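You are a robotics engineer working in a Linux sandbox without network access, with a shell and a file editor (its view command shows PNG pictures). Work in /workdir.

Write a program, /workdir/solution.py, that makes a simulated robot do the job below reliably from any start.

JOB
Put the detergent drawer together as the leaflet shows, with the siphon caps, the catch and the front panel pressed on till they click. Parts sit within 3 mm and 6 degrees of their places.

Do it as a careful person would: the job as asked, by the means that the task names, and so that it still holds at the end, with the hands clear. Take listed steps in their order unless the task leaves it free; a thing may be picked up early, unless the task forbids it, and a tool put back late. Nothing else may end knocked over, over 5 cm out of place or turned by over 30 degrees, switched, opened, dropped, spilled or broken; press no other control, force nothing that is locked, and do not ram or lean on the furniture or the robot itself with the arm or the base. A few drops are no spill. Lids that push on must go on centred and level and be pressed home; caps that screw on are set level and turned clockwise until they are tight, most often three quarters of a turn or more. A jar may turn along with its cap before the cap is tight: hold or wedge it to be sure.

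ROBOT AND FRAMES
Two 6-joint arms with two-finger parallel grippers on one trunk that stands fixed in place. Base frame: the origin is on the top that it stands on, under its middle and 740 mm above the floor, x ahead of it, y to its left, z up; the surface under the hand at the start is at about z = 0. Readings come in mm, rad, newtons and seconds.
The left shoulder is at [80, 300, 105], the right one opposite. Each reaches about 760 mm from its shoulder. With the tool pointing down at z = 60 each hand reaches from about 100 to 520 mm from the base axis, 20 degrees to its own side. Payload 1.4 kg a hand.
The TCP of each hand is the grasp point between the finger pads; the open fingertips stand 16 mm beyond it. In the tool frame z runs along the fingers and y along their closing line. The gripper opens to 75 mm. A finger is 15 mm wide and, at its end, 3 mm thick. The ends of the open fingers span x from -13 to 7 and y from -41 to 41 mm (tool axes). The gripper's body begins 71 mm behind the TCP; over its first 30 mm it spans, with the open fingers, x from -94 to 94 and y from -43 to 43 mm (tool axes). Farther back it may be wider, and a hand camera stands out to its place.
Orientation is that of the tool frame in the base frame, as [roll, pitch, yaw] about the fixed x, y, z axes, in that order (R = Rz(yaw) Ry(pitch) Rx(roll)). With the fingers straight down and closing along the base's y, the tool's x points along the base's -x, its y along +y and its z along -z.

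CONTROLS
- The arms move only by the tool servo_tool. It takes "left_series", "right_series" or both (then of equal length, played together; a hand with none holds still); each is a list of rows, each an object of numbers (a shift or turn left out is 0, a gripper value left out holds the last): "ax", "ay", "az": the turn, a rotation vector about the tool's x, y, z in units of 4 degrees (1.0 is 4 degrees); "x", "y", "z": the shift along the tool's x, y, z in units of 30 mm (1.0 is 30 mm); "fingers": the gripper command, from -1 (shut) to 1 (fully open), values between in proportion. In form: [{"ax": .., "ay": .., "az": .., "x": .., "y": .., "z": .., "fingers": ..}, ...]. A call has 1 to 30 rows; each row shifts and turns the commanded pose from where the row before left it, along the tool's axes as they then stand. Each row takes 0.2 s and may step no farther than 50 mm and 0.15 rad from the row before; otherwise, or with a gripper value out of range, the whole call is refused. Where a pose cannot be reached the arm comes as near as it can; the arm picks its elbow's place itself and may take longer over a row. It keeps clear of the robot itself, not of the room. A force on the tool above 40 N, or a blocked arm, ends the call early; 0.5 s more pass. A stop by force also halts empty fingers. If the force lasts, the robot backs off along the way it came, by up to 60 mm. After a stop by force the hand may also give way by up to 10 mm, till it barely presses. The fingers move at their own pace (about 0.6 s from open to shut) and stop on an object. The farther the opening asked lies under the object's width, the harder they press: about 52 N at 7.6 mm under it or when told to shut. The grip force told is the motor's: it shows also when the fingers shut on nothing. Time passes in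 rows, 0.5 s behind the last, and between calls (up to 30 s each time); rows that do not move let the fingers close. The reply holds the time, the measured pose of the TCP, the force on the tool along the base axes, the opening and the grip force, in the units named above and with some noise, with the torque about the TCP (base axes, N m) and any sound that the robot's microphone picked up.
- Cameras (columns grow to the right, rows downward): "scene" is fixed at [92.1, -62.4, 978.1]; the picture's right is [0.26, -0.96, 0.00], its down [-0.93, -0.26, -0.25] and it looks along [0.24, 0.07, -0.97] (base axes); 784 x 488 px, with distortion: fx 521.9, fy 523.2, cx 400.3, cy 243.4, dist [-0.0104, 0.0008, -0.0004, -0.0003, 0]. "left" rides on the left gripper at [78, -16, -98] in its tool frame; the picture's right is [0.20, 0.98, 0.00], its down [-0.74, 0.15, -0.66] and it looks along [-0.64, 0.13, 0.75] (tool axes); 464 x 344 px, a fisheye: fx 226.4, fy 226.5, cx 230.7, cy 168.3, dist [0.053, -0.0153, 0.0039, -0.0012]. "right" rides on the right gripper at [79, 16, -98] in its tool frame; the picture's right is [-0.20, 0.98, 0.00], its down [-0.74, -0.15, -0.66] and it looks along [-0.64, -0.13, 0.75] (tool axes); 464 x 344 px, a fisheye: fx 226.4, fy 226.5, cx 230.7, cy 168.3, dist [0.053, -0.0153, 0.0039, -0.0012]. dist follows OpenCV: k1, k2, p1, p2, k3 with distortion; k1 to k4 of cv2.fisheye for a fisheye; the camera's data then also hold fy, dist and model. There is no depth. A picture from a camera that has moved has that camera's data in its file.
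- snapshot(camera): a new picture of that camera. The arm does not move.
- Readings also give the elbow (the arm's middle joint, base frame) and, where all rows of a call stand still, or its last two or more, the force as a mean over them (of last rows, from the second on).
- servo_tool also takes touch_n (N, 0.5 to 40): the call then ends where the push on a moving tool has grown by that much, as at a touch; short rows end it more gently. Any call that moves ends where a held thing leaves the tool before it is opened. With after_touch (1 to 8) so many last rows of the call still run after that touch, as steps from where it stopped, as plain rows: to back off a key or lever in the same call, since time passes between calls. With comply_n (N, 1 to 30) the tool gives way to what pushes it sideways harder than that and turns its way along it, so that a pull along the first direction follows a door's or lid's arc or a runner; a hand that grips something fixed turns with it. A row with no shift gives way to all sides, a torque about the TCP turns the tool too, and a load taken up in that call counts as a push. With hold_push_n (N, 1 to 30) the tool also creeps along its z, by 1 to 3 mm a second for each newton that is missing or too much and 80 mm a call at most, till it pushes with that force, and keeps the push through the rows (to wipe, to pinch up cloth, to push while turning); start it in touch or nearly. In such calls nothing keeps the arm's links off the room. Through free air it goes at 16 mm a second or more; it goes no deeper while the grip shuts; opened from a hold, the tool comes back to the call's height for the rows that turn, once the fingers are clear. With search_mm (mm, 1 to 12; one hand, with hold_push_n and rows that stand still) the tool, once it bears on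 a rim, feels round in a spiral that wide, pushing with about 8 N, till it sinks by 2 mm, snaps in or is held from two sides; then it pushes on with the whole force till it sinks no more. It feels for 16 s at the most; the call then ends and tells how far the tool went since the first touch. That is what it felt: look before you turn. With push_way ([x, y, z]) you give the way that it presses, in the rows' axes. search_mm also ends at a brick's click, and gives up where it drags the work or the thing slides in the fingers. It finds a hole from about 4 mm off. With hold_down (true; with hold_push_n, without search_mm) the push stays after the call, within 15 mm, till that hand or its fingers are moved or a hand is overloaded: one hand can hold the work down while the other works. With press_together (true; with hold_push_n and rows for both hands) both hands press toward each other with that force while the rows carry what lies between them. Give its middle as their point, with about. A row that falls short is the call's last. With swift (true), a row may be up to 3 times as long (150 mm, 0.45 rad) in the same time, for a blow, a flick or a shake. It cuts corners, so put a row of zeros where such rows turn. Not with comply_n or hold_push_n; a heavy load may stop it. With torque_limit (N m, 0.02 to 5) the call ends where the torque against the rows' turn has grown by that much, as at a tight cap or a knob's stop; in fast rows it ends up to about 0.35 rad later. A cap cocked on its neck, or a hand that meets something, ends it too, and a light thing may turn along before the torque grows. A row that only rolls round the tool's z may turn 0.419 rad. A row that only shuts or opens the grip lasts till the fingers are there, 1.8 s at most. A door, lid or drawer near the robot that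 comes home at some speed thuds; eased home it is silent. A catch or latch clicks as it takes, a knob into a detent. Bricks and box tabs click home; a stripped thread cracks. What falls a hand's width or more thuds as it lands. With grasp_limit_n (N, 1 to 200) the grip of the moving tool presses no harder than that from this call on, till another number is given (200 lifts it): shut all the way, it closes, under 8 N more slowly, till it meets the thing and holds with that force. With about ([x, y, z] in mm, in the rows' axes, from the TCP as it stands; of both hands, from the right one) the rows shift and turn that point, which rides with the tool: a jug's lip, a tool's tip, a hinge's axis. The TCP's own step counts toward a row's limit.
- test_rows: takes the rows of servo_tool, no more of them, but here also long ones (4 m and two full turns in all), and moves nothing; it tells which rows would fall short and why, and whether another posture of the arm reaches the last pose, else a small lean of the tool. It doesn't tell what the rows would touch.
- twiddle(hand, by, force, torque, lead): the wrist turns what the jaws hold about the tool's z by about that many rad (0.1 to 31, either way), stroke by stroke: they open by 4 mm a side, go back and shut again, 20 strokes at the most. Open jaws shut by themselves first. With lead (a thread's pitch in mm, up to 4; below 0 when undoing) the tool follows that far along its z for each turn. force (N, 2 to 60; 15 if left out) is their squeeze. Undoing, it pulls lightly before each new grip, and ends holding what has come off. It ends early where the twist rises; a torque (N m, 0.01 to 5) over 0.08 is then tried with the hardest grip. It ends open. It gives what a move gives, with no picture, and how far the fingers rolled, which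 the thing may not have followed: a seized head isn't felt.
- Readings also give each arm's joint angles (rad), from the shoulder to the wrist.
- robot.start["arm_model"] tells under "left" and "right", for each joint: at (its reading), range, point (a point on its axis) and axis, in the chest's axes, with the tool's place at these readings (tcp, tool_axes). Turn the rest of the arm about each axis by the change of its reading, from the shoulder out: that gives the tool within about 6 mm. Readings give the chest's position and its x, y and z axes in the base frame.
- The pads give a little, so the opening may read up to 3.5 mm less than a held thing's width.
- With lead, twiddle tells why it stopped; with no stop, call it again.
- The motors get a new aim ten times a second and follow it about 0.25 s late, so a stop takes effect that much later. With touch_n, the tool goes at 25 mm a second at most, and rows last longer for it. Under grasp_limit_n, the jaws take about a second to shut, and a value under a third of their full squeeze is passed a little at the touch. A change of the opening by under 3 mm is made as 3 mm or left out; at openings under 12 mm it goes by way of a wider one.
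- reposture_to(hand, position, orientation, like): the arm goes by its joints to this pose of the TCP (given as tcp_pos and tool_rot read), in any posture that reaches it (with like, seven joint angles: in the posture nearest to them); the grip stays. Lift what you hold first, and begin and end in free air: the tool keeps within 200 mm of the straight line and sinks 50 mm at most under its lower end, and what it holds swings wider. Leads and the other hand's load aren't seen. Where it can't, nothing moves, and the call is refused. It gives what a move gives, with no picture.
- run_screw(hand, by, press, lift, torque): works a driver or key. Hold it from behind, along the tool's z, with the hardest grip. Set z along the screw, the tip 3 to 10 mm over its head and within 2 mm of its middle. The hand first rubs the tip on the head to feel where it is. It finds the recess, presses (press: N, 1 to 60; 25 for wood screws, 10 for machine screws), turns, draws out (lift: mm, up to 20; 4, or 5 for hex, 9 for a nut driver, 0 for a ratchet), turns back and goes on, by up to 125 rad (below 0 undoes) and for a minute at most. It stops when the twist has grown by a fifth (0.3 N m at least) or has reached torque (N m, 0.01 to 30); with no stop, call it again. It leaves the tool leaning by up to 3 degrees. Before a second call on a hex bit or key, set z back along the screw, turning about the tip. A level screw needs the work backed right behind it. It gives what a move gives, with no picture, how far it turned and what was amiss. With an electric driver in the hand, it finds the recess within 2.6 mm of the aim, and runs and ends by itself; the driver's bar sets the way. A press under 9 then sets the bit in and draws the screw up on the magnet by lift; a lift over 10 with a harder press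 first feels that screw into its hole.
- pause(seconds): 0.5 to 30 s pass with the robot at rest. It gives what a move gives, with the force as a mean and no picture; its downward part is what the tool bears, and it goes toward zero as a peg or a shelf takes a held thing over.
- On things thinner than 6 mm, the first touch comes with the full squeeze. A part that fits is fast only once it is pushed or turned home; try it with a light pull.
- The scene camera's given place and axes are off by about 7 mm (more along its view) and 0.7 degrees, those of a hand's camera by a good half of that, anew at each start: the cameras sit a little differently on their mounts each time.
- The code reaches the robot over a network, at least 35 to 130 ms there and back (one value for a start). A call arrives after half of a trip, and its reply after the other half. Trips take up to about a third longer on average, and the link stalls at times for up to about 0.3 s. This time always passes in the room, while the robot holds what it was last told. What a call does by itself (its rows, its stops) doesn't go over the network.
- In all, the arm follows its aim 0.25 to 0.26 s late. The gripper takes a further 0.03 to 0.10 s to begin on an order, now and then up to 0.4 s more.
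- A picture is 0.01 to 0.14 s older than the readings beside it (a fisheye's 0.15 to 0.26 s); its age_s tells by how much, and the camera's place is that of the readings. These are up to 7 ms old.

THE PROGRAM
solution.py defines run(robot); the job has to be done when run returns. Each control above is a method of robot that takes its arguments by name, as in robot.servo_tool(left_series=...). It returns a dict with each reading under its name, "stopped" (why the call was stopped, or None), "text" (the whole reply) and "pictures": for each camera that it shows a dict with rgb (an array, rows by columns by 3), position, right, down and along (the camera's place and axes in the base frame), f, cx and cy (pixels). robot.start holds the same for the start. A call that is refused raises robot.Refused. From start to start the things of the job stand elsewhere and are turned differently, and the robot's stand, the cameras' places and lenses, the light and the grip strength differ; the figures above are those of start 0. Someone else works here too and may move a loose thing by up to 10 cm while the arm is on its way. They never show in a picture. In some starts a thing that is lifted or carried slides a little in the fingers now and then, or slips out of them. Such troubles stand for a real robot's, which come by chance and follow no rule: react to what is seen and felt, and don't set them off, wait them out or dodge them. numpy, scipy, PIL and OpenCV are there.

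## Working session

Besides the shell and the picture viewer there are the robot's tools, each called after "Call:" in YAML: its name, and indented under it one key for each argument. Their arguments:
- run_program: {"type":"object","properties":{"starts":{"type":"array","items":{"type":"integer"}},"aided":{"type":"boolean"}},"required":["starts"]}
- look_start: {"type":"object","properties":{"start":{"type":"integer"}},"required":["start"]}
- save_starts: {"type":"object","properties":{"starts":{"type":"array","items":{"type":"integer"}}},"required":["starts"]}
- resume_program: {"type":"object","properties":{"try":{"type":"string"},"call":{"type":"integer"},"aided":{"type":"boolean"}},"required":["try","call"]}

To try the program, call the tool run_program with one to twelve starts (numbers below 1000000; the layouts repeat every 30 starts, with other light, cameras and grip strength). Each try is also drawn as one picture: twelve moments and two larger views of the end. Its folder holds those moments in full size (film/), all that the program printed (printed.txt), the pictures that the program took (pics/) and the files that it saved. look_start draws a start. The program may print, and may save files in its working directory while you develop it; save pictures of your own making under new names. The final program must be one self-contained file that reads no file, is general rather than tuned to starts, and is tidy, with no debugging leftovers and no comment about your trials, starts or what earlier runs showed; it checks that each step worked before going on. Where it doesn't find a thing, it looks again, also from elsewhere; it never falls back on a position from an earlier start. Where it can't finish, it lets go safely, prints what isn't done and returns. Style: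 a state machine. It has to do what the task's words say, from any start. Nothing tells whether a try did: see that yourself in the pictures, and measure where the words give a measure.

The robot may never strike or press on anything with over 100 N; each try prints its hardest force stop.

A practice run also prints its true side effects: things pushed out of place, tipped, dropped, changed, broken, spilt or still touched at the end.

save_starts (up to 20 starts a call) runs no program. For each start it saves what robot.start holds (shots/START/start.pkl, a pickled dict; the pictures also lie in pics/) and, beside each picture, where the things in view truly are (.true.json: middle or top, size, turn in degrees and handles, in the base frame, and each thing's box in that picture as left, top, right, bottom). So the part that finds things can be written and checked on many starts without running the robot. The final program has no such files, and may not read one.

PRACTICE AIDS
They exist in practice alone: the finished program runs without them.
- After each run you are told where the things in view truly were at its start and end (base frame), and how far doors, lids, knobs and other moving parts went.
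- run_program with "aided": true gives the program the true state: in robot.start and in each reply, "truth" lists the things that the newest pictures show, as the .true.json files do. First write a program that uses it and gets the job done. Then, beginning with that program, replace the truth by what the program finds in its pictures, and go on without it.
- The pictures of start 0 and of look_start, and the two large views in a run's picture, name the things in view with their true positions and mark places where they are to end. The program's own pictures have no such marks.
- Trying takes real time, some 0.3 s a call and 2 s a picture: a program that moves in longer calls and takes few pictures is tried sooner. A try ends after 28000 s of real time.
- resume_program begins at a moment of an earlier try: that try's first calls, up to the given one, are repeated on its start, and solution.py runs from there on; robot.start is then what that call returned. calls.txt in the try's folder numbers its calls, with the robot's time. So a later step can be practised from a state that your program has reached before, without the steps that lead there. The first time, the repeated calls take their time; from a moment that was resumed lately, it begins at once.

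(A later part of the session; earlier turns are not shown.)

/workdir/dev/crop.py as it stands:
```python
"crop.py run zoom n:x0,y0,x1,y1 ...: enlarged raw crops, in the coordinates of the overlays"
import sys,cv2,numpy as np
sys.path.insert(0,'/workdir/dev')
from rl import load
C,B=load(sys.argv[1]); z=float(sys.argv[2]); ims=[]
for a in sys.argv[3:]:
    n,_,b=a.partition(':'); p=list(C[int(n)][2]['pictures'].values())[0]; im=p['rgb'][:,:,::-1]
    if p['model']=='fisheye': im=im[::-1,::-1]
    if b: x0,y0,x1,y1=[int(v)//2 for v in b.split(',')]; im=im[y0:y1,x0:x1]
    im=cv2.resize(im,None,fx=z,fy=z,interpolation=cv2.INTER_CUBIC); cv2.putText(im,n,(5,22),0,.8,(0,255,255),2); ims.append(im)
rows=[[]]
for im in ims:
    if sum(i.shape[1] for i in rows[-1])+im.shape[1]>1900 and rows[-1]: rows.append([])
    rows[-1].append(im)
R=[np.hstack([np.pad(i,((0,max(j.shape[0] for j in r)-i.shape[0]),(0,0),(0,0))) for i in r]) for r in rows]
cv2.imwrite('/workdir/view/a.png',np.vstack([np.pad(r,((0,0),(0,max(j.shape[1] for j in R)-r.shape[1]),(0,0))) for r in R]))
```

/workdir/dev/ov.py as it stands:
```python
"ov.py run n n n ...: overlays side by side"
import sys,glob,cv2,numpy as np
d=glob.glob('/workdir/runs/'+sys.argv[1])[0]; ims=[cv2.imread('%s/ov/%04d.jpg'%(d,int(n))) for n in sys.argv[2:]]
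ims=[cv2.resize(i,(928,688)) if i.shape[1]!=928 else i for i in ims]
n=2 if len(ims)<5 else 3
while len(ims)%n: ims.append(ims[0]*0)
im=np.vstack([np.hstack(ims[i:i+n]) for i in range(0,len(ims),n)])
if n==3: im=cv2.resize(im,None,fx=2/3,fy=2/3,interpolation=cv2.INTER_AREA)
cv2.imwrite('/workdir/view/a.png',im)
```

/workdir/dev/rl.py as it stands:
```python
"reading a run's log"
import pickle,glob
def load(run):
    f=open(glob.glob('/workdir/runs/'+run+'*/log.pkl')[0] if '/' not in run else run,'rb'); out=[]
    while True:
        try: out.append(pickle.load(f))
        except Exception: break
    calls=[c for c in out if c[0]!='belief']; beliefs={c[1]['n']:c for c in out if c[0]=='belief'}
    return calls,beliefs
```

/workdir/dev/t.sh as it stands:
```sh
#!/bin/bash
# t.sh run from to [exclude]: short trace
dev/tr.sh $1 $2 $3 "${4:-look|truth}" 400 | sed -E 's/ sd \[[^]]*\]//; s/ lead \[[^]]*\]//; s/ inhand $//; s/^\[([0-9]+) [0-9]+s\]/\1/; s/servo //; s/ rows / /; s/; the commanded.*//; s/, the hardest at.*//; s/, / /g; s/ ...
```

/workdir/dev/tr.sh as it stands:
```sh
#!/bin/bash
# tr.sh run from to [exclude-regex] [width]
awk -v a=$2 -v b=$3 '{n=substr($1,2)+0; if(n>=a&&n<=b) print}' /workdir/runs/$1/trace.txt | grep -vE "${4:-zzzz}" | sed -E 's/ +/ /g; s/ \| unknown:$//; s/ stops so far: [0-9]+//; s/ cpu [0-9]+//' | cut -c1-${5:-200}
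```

View /workdir/view/a.png

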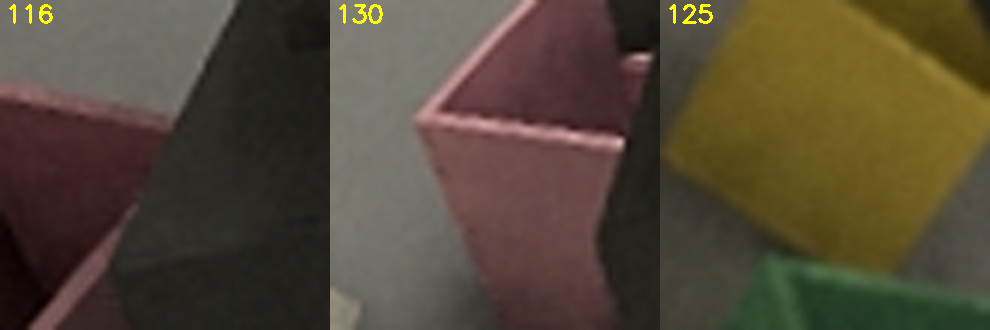

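```bash
cd /workdir; python3 dev/crop.py 017_start131 7 114:400,330,560,490 116:400,300,560,460 130:400,300,560,460;cp view/a.png view/b.png; dev/t.sh 017_start125 72 100 'servo' 210
```

```text
72 glide short by [0. 1.1 -2.3] vs seat [-8.75 -3.26 69.93 0.29 -6.45 -0.32]
74 look left drawer:0.92/83%/x5 panel:MISS(0.50)
74 vs truth drawer(-9 1 -0 t0/0 y-89/-90) panel(-9 -1 -1 t6/5 y-90/-90)
74 off 1.06 [0.55 0.1 3.66] [0.1 -0.11 -0.32] inhand [0.29 0.08 0.9 -0.39 -0.89 -0.13]
75 glide short by [0.1 0.7 -0.7] vs seat [-9.71 -3.45 45.29 0.14 -6.03 -0.02]
76 glide short by [3. -0.2 4. ] vs seat [-11.47 -0.43 40.34 -0.78 -5.12 -0.9 ]
77 glide short by [0.5 -1.3 2.7] vs seat [-0.17 4.8 41.53 -0.69 -4.76 0.59]
78 glide short by [2.9 -2.5 -14.2] vs seat [1.17 4.24 47.08 -0.75 0.28 -0.09]
79 look left drawer:0.92/83%/x1 panel:0.56/55%/x2
79 vs truth drawer(-9 1 -0 t0/0 y-89/-89) panel(-9 -1 -1 t1/2 y-89/-90)
79 start_over panel
80 carry panel
81 look left drawer:0.87/80%/x8 panel:0.54/55%/x0
81 vs truth drawer(-9 4 -0 t0/0 y-89/-89) panel(-8 -2 -1 t1/2 y-90/-90)
83 look left drawer:0.89/80%/x5 panel:0.54/55%/x0 softener:0.93/32%/x2
83 vs truth drawer(-9 3 -0 t0/0 y-89/-89) panel(-9 -2 -1 t0/1 y-89/-89) softener(-8 -1 0 t0/0 y-54/-55)
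83 watch panel
86 look right drawer:0.72/77%/x21 panel:0.57/83%/x10
86 vs truth drawer(-9 3 -0 t0/0 y-89/-89) panel(-10 1 0 t1/2 y-89/-89)
86 hook panel
87 glide short by [1. 0.8 -1.6] vs seat [-9.09 -4.36 69.19 0.16 -6.48 0.1 ]
89 look left drawer:0.91/83%/x4 panel:0.51/56%/x1
89 vs truth drawer(-9 3 -0 t0/0 y-89/-89) panel(-9 0 -0 t6/5 y-89/-89)
90 look right drawer:0.75/81%/x18 panel:0.64/83%/x5
90 vs truth drawer(-9 3 -0 t0/0 y-89/-89) panel(-9 0 -0 t6/5 y-89/-89)
90 off 0.92 [0.49 0.7 4.47] [-0.09 -0.24 -0.04] inhand [0.43 -0.02 0.76 -0.29 -1.03 0.12]
91 glide short by [0.3 -0. -1.5] vs seat [-10.26 -3.46 46.08 0.32 -6.17 0.02]
92 glide short by [1.5 2.8 3.6] vs seat [-8.45 1.15 40.75 -0.67 -5.2 -0.18]
93 glide short by [0.4 -0.7 2.4] vs seat [0.21 4.94 41.87 -0.63 -4.61 0.67]
94 glide short by [2.8 -2.8 -13.9] vs seat [1.05 4.98 46.85 -0.2 0.08 0.05]
95 look left drawer:0.92/82%/x1 panel:0.58/56%/x2
95 vs truth drawer(-9 2 -0 t0/0 y-88/-89) panel(-10 -1 -1 t0/1 y-89/-89)
95 start_over panel
96 carry panel
97 look left drawer:0.88/79%/x7 panel:0.57/55%/x0
97 vs truth drawer(-10 4 -0 t0/0 y-88/-89) panel(-9 -1 -1 t1/1 y-89/-89)
100 look left drawer:0.87/80%/x14 panel:0.56/55%/x0 softener:0.93/41%/x1 leaflet:0.85/55%/x38
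100 vs truth drawer(-9 3 -0 t0/0 y-88/-89) panel(-9 -1 -3 t0/1 y-88/-88) softener(-9 -1 0 t0/0 y-54/-55)
100 watch panel
```

View /workdir/view/b.png

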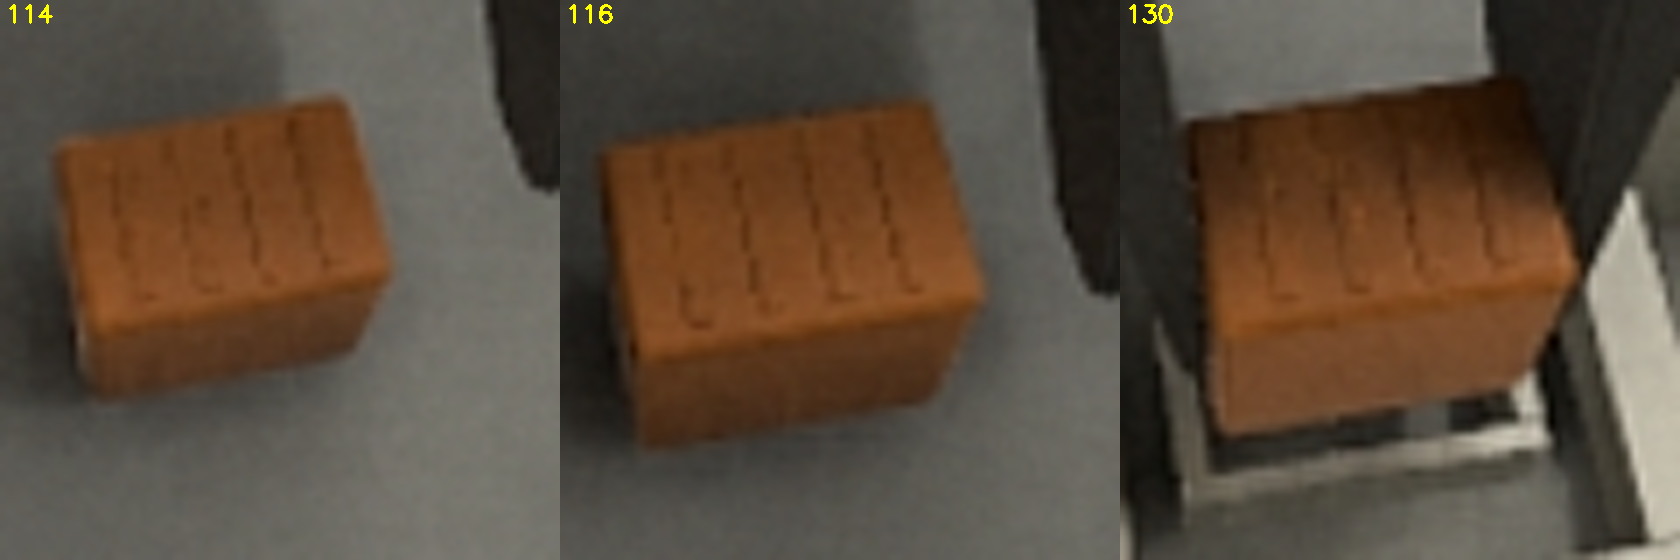

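```bash
cd /workdir; python3 dev/ov.py 017_start125 66 81 89 90
```

```text
[ WARN:0@0.011] global loadsave.cpp:275 findDecoder imread_('/workdir/runs/017_start125/ov/0066.jpg'): can't open/read file: check file path/integrity
Traceback (most recent call last):
  File "/workdir/dev/ov.py", line 4, in <module>
    ims=[cv2.resize(i,(928,688)) if i.shape[1]!=928 else i for i in ims]
                                    ^^^^^^^
AttributeError: 'NoneType' object has no attribute 'shape'
```

View /workdir/view/a.png

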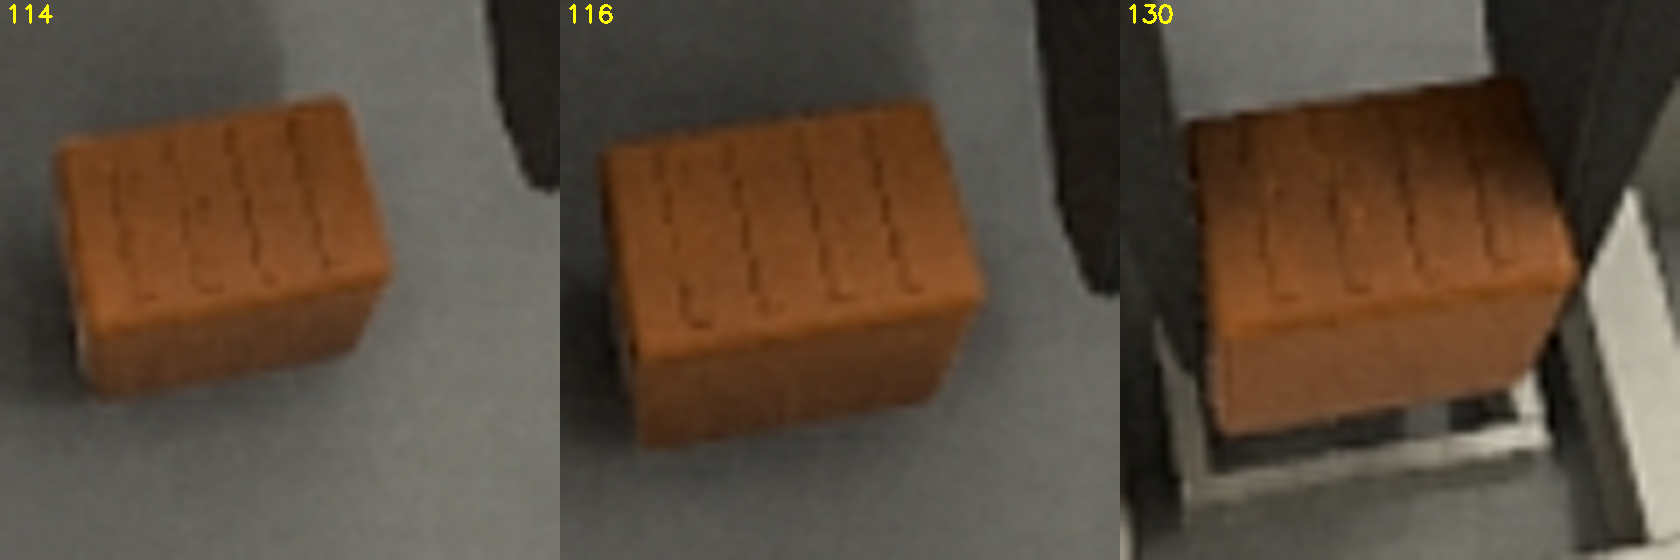

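```bash
cd /workdir; dev/t.sh 017_start125 58 71 'servo' 210;  python3 dev/ov.py 017_start125 65 95 89 90
```

```text
58 look left drawer:0.64/79%/x3 panel:0.76/100%/x3
58 vs truth drawer(-10 2 -0 t0/0 y-89/-90) panel(-11 1 0 t0/0 y29/30)
58 plan panel
58 plan panel left w 20 pad [0. -10. 64.] +0 +0 [264. 280. 36.] final
58 reach panel
60 look left drawer:0.97/49%/x2 panel:0.60/81%/x91 basket:0.75/92%/x3 leaflet:0.99/21%/x7
60 vs truth drawer(-10 2 -0 t0/0 y-89/-90) panel(-12 0 0 t0/0 y31/30) basket(-11 4 -0 t0/0 y5/-176)
60 grip panel
63 look left drawer:0.97/42%/x7 panel:0.68/91%/x5
63 vs truth drawer(-10 2 -0 t0/0 y-89/-90) panel(-12 1 0 t0/0 y30/30)
63 off 0.68 [-0.29 -0.31 23.8 ] [0.22 1.11 0.87]
64 glide short by [0.2 0.2 0.4]
64 sink to 0.3 got -0.1
65 look left drawer:0.96/35%/x2 panel:0.77/91%/x3
65 vs truth drawer(-10 2 -0 t0/0 y-89/-90) panel(-12 1 0 t0/0 y30/30)
65 off 0.80 [-0.7 -0.08 0.09] [0.23 0.39 -0.24]
67 carry panel
68 look left drawer:0.96/54%/x4 panel:0.57/52%/x7
68 vs truth drawer(-10 2 -0 t0/0 y-89/-90) panel(-10 2 -1 t1/1 y30/29)
70 look left drawer:0.89/80%/x20 panel:0.53/55%/x3 softener:0.94/32%/x6
70 vs truth drawer(-9 1 -0 t0/0 y-89/-90) panel(-8 -0 -1 t0/1 y-89/-90) softener(-8 -1 0 t0/0 y-54/-55)
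70 watch panel
71 nohelper
71 hook panel
```

View /workdir/view/a.png

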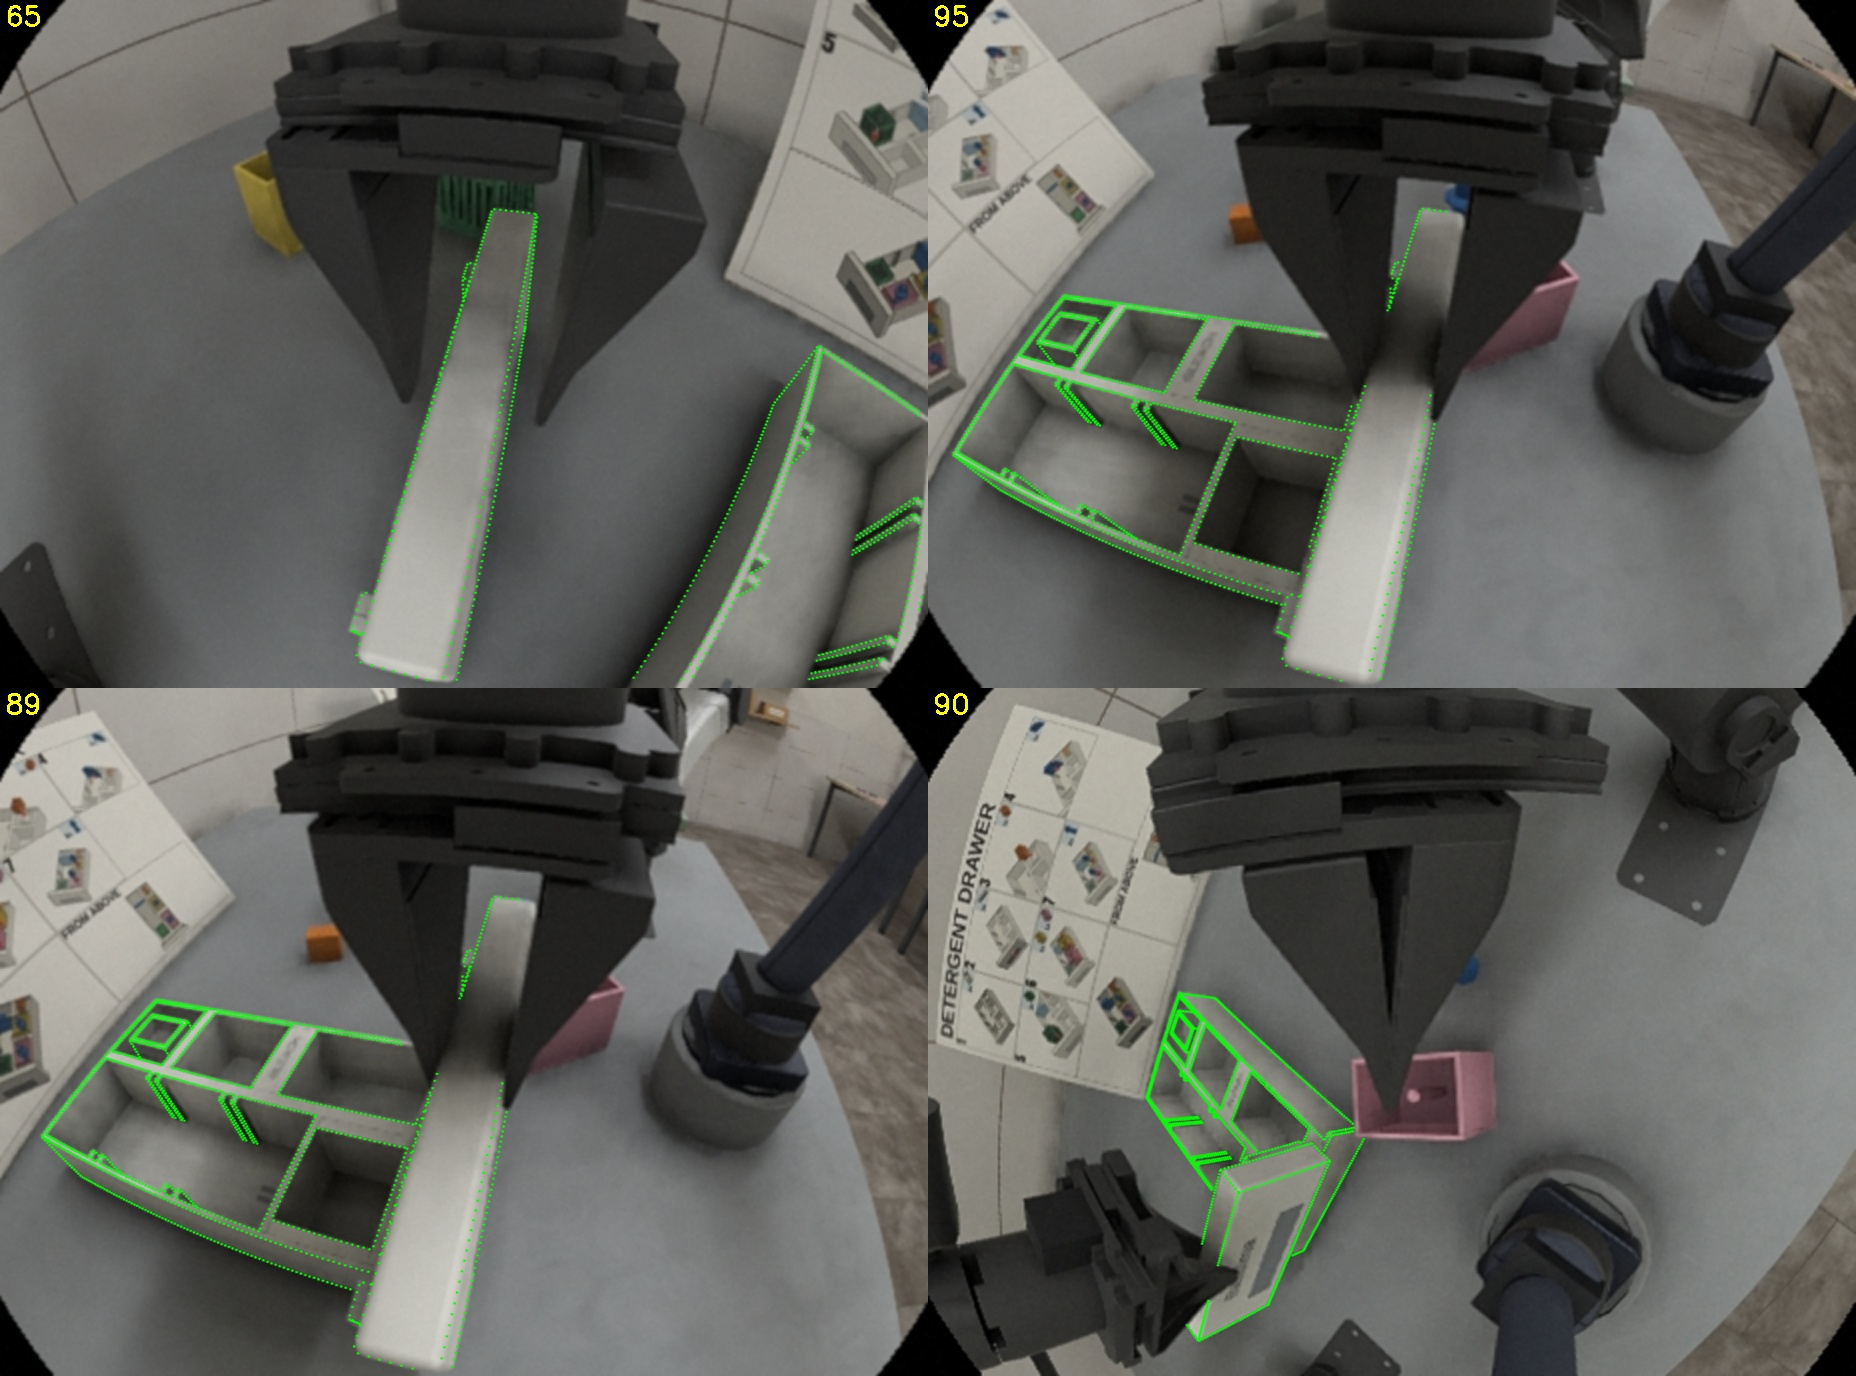

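```bash
cd /workdir; wc -l src/*.py dev/*.py dev/*.sh; cat src/a_geom.py src/b_arm.py
```

```text
   160 src/a_geom.py
   156 src/b_arm.py
    82 src/c_parts.py
   276 src/d_vision.py
   115 src/e_motion.py
   425 src/f_belief.py
   288 src/g_plan.py
   485 src/h_job.py
    28 dev/a1.py
    22 dev/a2.py
    13 dev/a3.py
    26 dev/a4.py
    22 dev/a5.py
    11 dev/a6.py
    26 dev/a7.py
    32 dev/bias.py
     7 dev/bias2.py
    27 dev/c1.py
    24 dev/cam.py
    23 dev/catchcrop.py
    16 dev/crop.py
    18 dev/dry.py
    18 dev/e1.py
    28 dev/f1.py
    17 dev/f2.py
    50 dev/fake.py
    31 dev/fing.py
    18 dev/grips.py
    21 dev/guard.py
    23 dev/kin.py
    10 dev/leaf.py
    22 dev/lib.py
    10 dev/m1.py
    23 dev/models.py
    18 dev/mont.py
     9 dev/ov.py
    17 dev/p1.py
    21 dev/p2.py
    13 dev/p3.py
    20 dev/p4.py
    19 dev/p5.py
    18 dev/pn1.py
    22 dev/q1.py
    13 dev/q2.py
     9 dev/q3.py
    16 dev/q4.py
    22 dev/q5.py
    18 dev/rb1.py
    17 dev/rb2.py
    17 dev/replay.py
     9 dev/rl.py
    16 dev/rw.py
    27 dev/s1.py
    19 dev/seq.py
    14 dev/sheet.py
    25 dev/smoke.py
     9 dev/t1.py
     8 dev/t2.py
    16 dev/t3.py
    14 dev/t4.py
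    14 dev/t5.py
    47 dev/t6.py
    22 dev/t7.py
    12 dev/t8.py
   111 dev/trace.py
   101 dev/trk.py
    23 dev/truthw.py
    11 dev/v1.py
    34 dev/vis.py
    21 dev/x1.py
    37 dev/x2.py
    19 dev/x3.py
    31 dev/x4.py
    23 dev/x5.py
    34 dev/xlib.py
    18 dev/xlib2.py
    11 dev/y1.py
    26 dev/y2.py
    18 dev/y3.py
    16 dev/y4.py
    31 dev/y5.py
     3 dev/build.sh
     3 dev/t.sh
     3 dev/tr.sh
  3648 total
import functools
import itertools
import re

import cv2
import numpy as np
from scipy.spatial import ConvexHull, cKDTree
from scipy.spatial.transform import Rotation

# ---------------------------------------------------------------- geometry

EX, EY, EZ = np.eye(3)
DEG = np.pi / 180


def unit(v):
    v = np.asarray(v, float)
    return v / (np.linalg.norm(v, axis=-1, keepdims=True) + 1e-12)


def grid(*values):
    return list(itertools.product(*values))


def turn(vector):
    """Rotation matrix of a rotation vector."""
    return cv2.Rodrigues(np.asarray(vector, float))[0]


def turn_of(matrix):
    """Rotation vector of a rotation matrix."""
    return Rotation.from_matrix(matrix).as_rotvec()


def pose(R=None, p=(0, 0, 0)):
    T = np.eye(4)
    if R is not None:
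        T[:3, :3] = R
    T[:3, 3] = p
    return T


def inv(T):
    return pose(T[:3, :3].T, -T[:3, :3].T @ T[:3, 3])


def apply(T, points):
    return np.asarray(points) @ T[:3, :3].T + T[:3, 3]


def apply_each(poses, points):
    return points @ poses[..., :3, :3].swapaxes(-1, -2) + poses[..., None, :3, 3]


def nudge(v):
    """Pose of a six-vector: shift in mm, then turn in rad."""
    return pose(turn(v[3:]), v[:3])


def offset(T):
    """Six-vector of a pose."""
    return np.r_[T[:3, 3], turn_of(T[:3, :3])]


def shifted(T, shift):
    return pose(None, shift) @ T


def skew(v):
    return np.array([[0, -v[2], v[1]], [v[2], 0, -v[0]], [-v[1], v[0], 0]])


def adjoint(T):
    """Carries six-vectors from a pose's own axes to the frame that it is given in."""
    R = T[:3, :3]
    return np.block([[R, skew(T[:3, 3]) @ R], [np.zeros((3, 3)), R]])


def spread(mm, degrees):
    """Covariance of a six-vector."""
    return np.diag(np.r_[np.ones(3) * mm, np.ones(3) * degrees * DEG] ** 2)


def about(axis, degrees):
    return turn(np.asarray(axis) * degrees * DEG)


class Solid:
    """Convex hull of points, with its face planes and its edges, which may be rounded off by a radius."""

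    def __init__(self, points, rounding=0.0):
        points, self.rounding = np.asarray(points, float), rounding
        hull = ConvexHull(points)
        self.corners = points[hull.vertices]
        self.planes = np.unique(hull.equations.round(5), axis=0)
        self.edges = []
        for i, neighbours in enumerate(hull.neighbors):
            for k, j in enumerate(neighbours):
                first, second = hull.equations[i, :3], hull.equations[j, :3]
                if i < j and first @ second < 0.9999:
                    a, b = points[np.delete(hull.simplices[i], k)]
                    self.edges.append((a, b, first, second))

    def distance(self, points):
        """Signed distance to the surface; a little too small off the corners."""
        return (points @ self.planes[:, :3].T + self.planes[:, 3]).max(-1)

    def hides(self, eye, points, margin=0.0):
        """Whether the solid, grown by the margin, lies between the eye and each point."""
        height = (self.planes[:, :3] @ eye + self.planes[:, 3] - margin)[:, None]
        rate = self.planes[:, :3] @ (points - eye).T + 1e-9
        t = -height / rate
        enter = np.where(rate < 0, t, 0).max(0)
        leave = np.where(rate >= 0, t, 1).min(0)
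        return np.maximum(enter, 0) < np.minimum(leave, 1)


def box(x0, x1, y0, y1, z0, z1, rounding=0.0):
    return Solid(grid((x0, x1), (y0, y1), (z0, z1)), rounding)


def drum(z0, r0, z1, r1, x=0.0):
    angles = np.arange(24) * np.pi / 12
    return Solid([(x + r * np.cos(a), r * np.sin(a), z) for z, r in ((z0, r0), (z1, r1)) for a in angles])


class Shape:
    """Union of solids, with sample points along its creases and rounded sides."""

    def __init__(self, solids, step=2.5):
        self.solids = solids
        self.corners = np.vstack([s.corners for s in solids])
        self.hull = Solid(self.corners)
        self.low, self.high = self.corners.min(0), self.corners.max(0)
        self.middle = (self.low + self.high) / 2
        self.radius = np.linalg.norm(self.high - self.low) / 2
        self.levers = np.sqrt(self.radius ** 2 - (self.high - self.middle) ** 2)
        rows, rounding = [], []
        for solid in solids:
            for a, b, first, second in solid.edges:
                count = max(1, round(np.linalg.norm(b - a) / step))
                rows += [(a + (b - a) * (i + 0.5) / count, (b - a) / count, first, second) for i in range(count)]
                rounding += [solid.rounding] * count
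        point, along, first, second = np.array(rows).transpose(1, 0, 2)
        sharp = (first * second).sum(1) < 0.8
        apart, outward = unit(first - second), unit(first + second)
        bare = np.all([self.distance(point + 0.1 * v) > 0.002 for v in (outward, apart, -apart)], axis=0)
        self.point, self.along, self.first, self.second, self.sharp, self.rounding = (
            a[bare] for a in (point, along, first, second, sharp, np.array(rounding)))

    def distance(self, points):
        return np.min([s.distance(points) for s in self.solids], axis=0)

    def hides(self, eye, points, margin=0.0):
        hidden = self.hull.hides(eye, points, margin)
        if hidden.any():
            hidden[hidden] = np.any([s.hides(eye, points[hidden], margin) for s in self.solids], axis=0)
        return hidden


# ---------------------------------------------------------------- the arms

HANDS = ("left", "right")
SIDE = {"left": 1, "right": -1}
LOWEST = np.array([-2.58, -1.536, 0.42, -1.536, 0.035, -2.059])
HIGHEST = np.array([3.02, 2.059, 3.054, 1.536, 3.107, 2.059])
SHOULDER, UPPER_ARM, WRIST = 20.0, 264.0, 74.0
FOREARM = np.array([-60.0, 0, 245])
TOOL = np.array([44.5, 0, 165.7])
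PAD = np.array([-2.0, 0, 8])
BALL = 42.0
OPEN = 75
PARKED = np.array([0, -0.35, 1.25, 1.25, 1.57, 0])


def foot(hand):
    return np.array([60.0, 300 * SIDE[hand], 105])


def rolls(axis, angles):
    """Rotation matrices about one coordinate axis."""
    i, j = (axis + 1) % 3, (axis + 2) % 3
    R = np.zeros(np.shape(angles) + (3, 3))
    R[..., axis, axis] = 1
    R[..., i, i] = R[..., j, j] = np.cos(angles)
    R[..., j, i] = np.sin(angles)
    R[..., i, j] = -R[..., j, i]
    return R


def chain(hand, q):
    """Tool poses for joint angles, with the places of shoulder, elbow, forearm's end and wrist."""
    s = SIDE[hand]
    R = rolls(2, -s * q[..., 0])
    places = [foot(hand) + R[..., 0] * SHOULDER]
    for j, link in ((1, UPPER_ARM * EZ), (2, FOREARM), (3, WRIST * EZ)):
        R = R @ rolls(1, q[..., j])
        places.append(places[-1] + R @ link)
    T = np.zeros(q.shape[:-1] + (4, 4))
    T[..., :3, :3] = R @ rolls(0, -s * (q[..., 4] - np.pi / 2)) @ rolls(2, -s * q[..., 5])
    T[..., :3, 3] = places[-1] + T[..., :3, :3] @ TOOL
    T[..., 3, 3] = 1
    return T, places


def forward(hand, q):
    return chain(hand, q)[0]


def inverse(hand, T):
    """Joint angles for tool poses; out of range where a pose is too far."""
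    s = SIDE[hand]
    wrist = T[..., :3, 3] - T[..., :3, :3] @ TOOL - foot(hand)
    bearing = np.arctan2(wrist[..., 1], wrist[..., 0])
    M = rolls(2, -bearing) @ T[..., :3, :3]
    pitch = np.arctan2(M[..., 0, 2], M[..., 2, 2]) % (2 * np.pi)
    out = np.hypot(wrist[..., 0], wrist[..., 1]) - SHOULDER - WRIST * np.sin(pitch)
    up = wrist[..., 2] - WRIST * np.cos(pitch)
    lower = np.linalg.norm(FOREARM)
    cosine = (out ** 2 + up ** 2 - UPPER_ARM ** 2 - lower ** 2) / (2 * UPPER_ARM * lower)
    bend = np.arccos(np.clip(cosine, -1, 1))
    shoulder = np.arctan2(out, up) - np.arctan2(lower * np.sin(bend), UPPER_ARM + lower * np.cos(bend))
    elbow = np.where(cosine < 1, bend + np.arctan2(-FOREARM[0], FOREARM[2]), -1)
    return np.stack([-s * bearing, shoulder, elbow, pitch - shoulder - elbow,
                     np.pi / 2 + s * np.arcsin(np.clip(M[..., 1, 2], -1, 1)),
                     -s * np.arctan2(M[..., 1, 0], M[..., 1, 1])], -1)


def leeway(q):
    """How far the joints are from their stops."""
    return np.minimum(q - LOWEST, HIGHEST - q).min(-1)


def jacobian(hand, q):
    """Motion of the tool, in its own axes, for each joint."""
    back = inv(forward(hand, q))
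    return np.array([offset(back @ T) for T in forward(hand, q + 1e-5 * np.eye(6))]).T / 1e-5


def drawn_mount(hand):
    """The hand camera in the tool frame, as built."""
    s = SIDE[hand]
    left, _, right = np.linalg.svd([[0.203 * s, -0.7386, -0.643], [0.9792, 0.153 * s, 0.1334 * s], [0, -0.6566, 0.7542]])
    return pose(left @ right, [78.6, -16.3 * s, -98.1])


# Corners of one finger: x, distance from its gripping face, z.
FINGER_END = np.array([(6.5, 0, 16), (-5.4, 0, 16), (6.5, 2.4, 16), (-5.4, 2.4, 16), (-19, 0, 0), (-19, 2.4, 0),
                       (6.5, 0, -11.4), (6.5, 7.2, -11.4), (-26.9, 0, -11.4), (-26.9, 3.9, -11.4)])
FINGER_MIDDLE = np.vstack([FINGER_END[-4:], [(-48, 0, -42), (-48, 8, -42), (6.5, 19, -40), (6.5, 0, -40)]])
FINGER_ROOT = np.array([(-48, 0, -42), (-48, 8, -42), (6.5, 19, -40), (6.5, 0, -40),
                        (6.5, 0, -71), (6.5, 23, -71), (-94, 0, -71), (-94, 16, -71)])


def finger_solids(corners, width):
    return [Solid((corners + EY * width / 2) * [1, side, 1]) for side in (-1, 1)]


@functools.lru_cache(None)
def gripper(width):
    body = [box(-88, 7, -45, 45, -96, -69), drum(-166, 30, -96, 30, -TOOL[0])]
    return Shape([s for part in (FINGER_END, FINGER_MIDDLE, FINGER_ROOT) for s in finger_solids(part, width)] + body, 50)


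@functools.lru_cache(None)
def finger_ends(width):
    return Shape(finger_solids(FINGER_END, width) + finger_solids(FINGER_MIDDLE, width), 2)


def along_edges(solids, step):
    return np.vstack([np.linspace(a, b, int(np.linalg.norm(b - a) / step) + 2) for s in solids for a, b, _, _ in s.edges])


def thinned(points, step):
    return points[np.unique((points / step).round(), axis=0, return_index=True)[1]]


@functools.lru_cache(None)
def tip_points(width):
    """Points on the fingers' ends, which may come close to things."""
    points = thinned(along_edges(finger_solids(FINGER_END, width) + finger_solids(FINGER_MIDDLE, width), 3), 2.5)
    return points[(points[:, 2] > -24) & (np.abs(points[:, 2] + 11.4) > 1)]


@functools.lru_cache(None)
def body_points(hand, width):
    """Points on the rest of the gripper and on its camera."""
    fingers = thinned(along_edges(finger_solids(FINGER_MIDDLE, width) + finger_solids(FINGER_ROOT, width), 12), 10)
    plate = grid((-88, -64, -40, -16, 7), (-45, -22, 0, 22, 45), (-96, -71))
    camera = drawn_mount(hand)[:3, 3] + grid((-14, 2, 18), (-16, 0, 16), (-20, 14))
    stalk = np.linspace((0, 0, -105), drawn_mount(hand)[:3, 3] - 7 * EZ, 6)
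    return np.vstack([fingers[fingers[:, 2] < -28], plate, camera, stalk])


def arm_balls(hand, q):
    """Middles of balls, BALL in radius, that cover the arm from its shoulder to the gripper's body."""
    T, (shoulder, elbow, forearm, wrist) = chain(hand, q)
    links = [(shoulder, elbow, 5), (elbow, forearm, 5), (forearm, wrist, 2), (wrist, wrist + 55 * T[..., :3, 2], 2)]
    motor = wrist + 60 * np.cross(rolls(2, -SIDE[hand] * q[..., 0])[..., 1], unit(forearm - wrist))
    return np.stack([a + (b - a) * (i + 1) / n for a, b, n in links for i in range(n)] + [motor], -2)


def from_line(points, a, b):
    """For each set of points, its least distance from the line between two others."""
    a, along = a[..., None, :], (b - a)[..., None, :]
    share = np.clip(((points - a) * along).sum(-1) / (along * along).sum(-1), 0, 1)
    return np.linalg.norm(points - a - share[..., None] * along, axis=-1).min(-1)


def own_gap(hand, q):
    """Above zero where the hand keeps the distance that the robot demands from its own upper arm and its post."""
    T, (shoulder, elbow, _, _) = chain(hand, q)
    body = apply_each(T, body_points(hand, OPEN))
    return np.minimum(from_line(body, foot(hand) * [1, 1, 0], foot(hand)) - 64, from_line(body, shoulder, elbow) - 49)
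```

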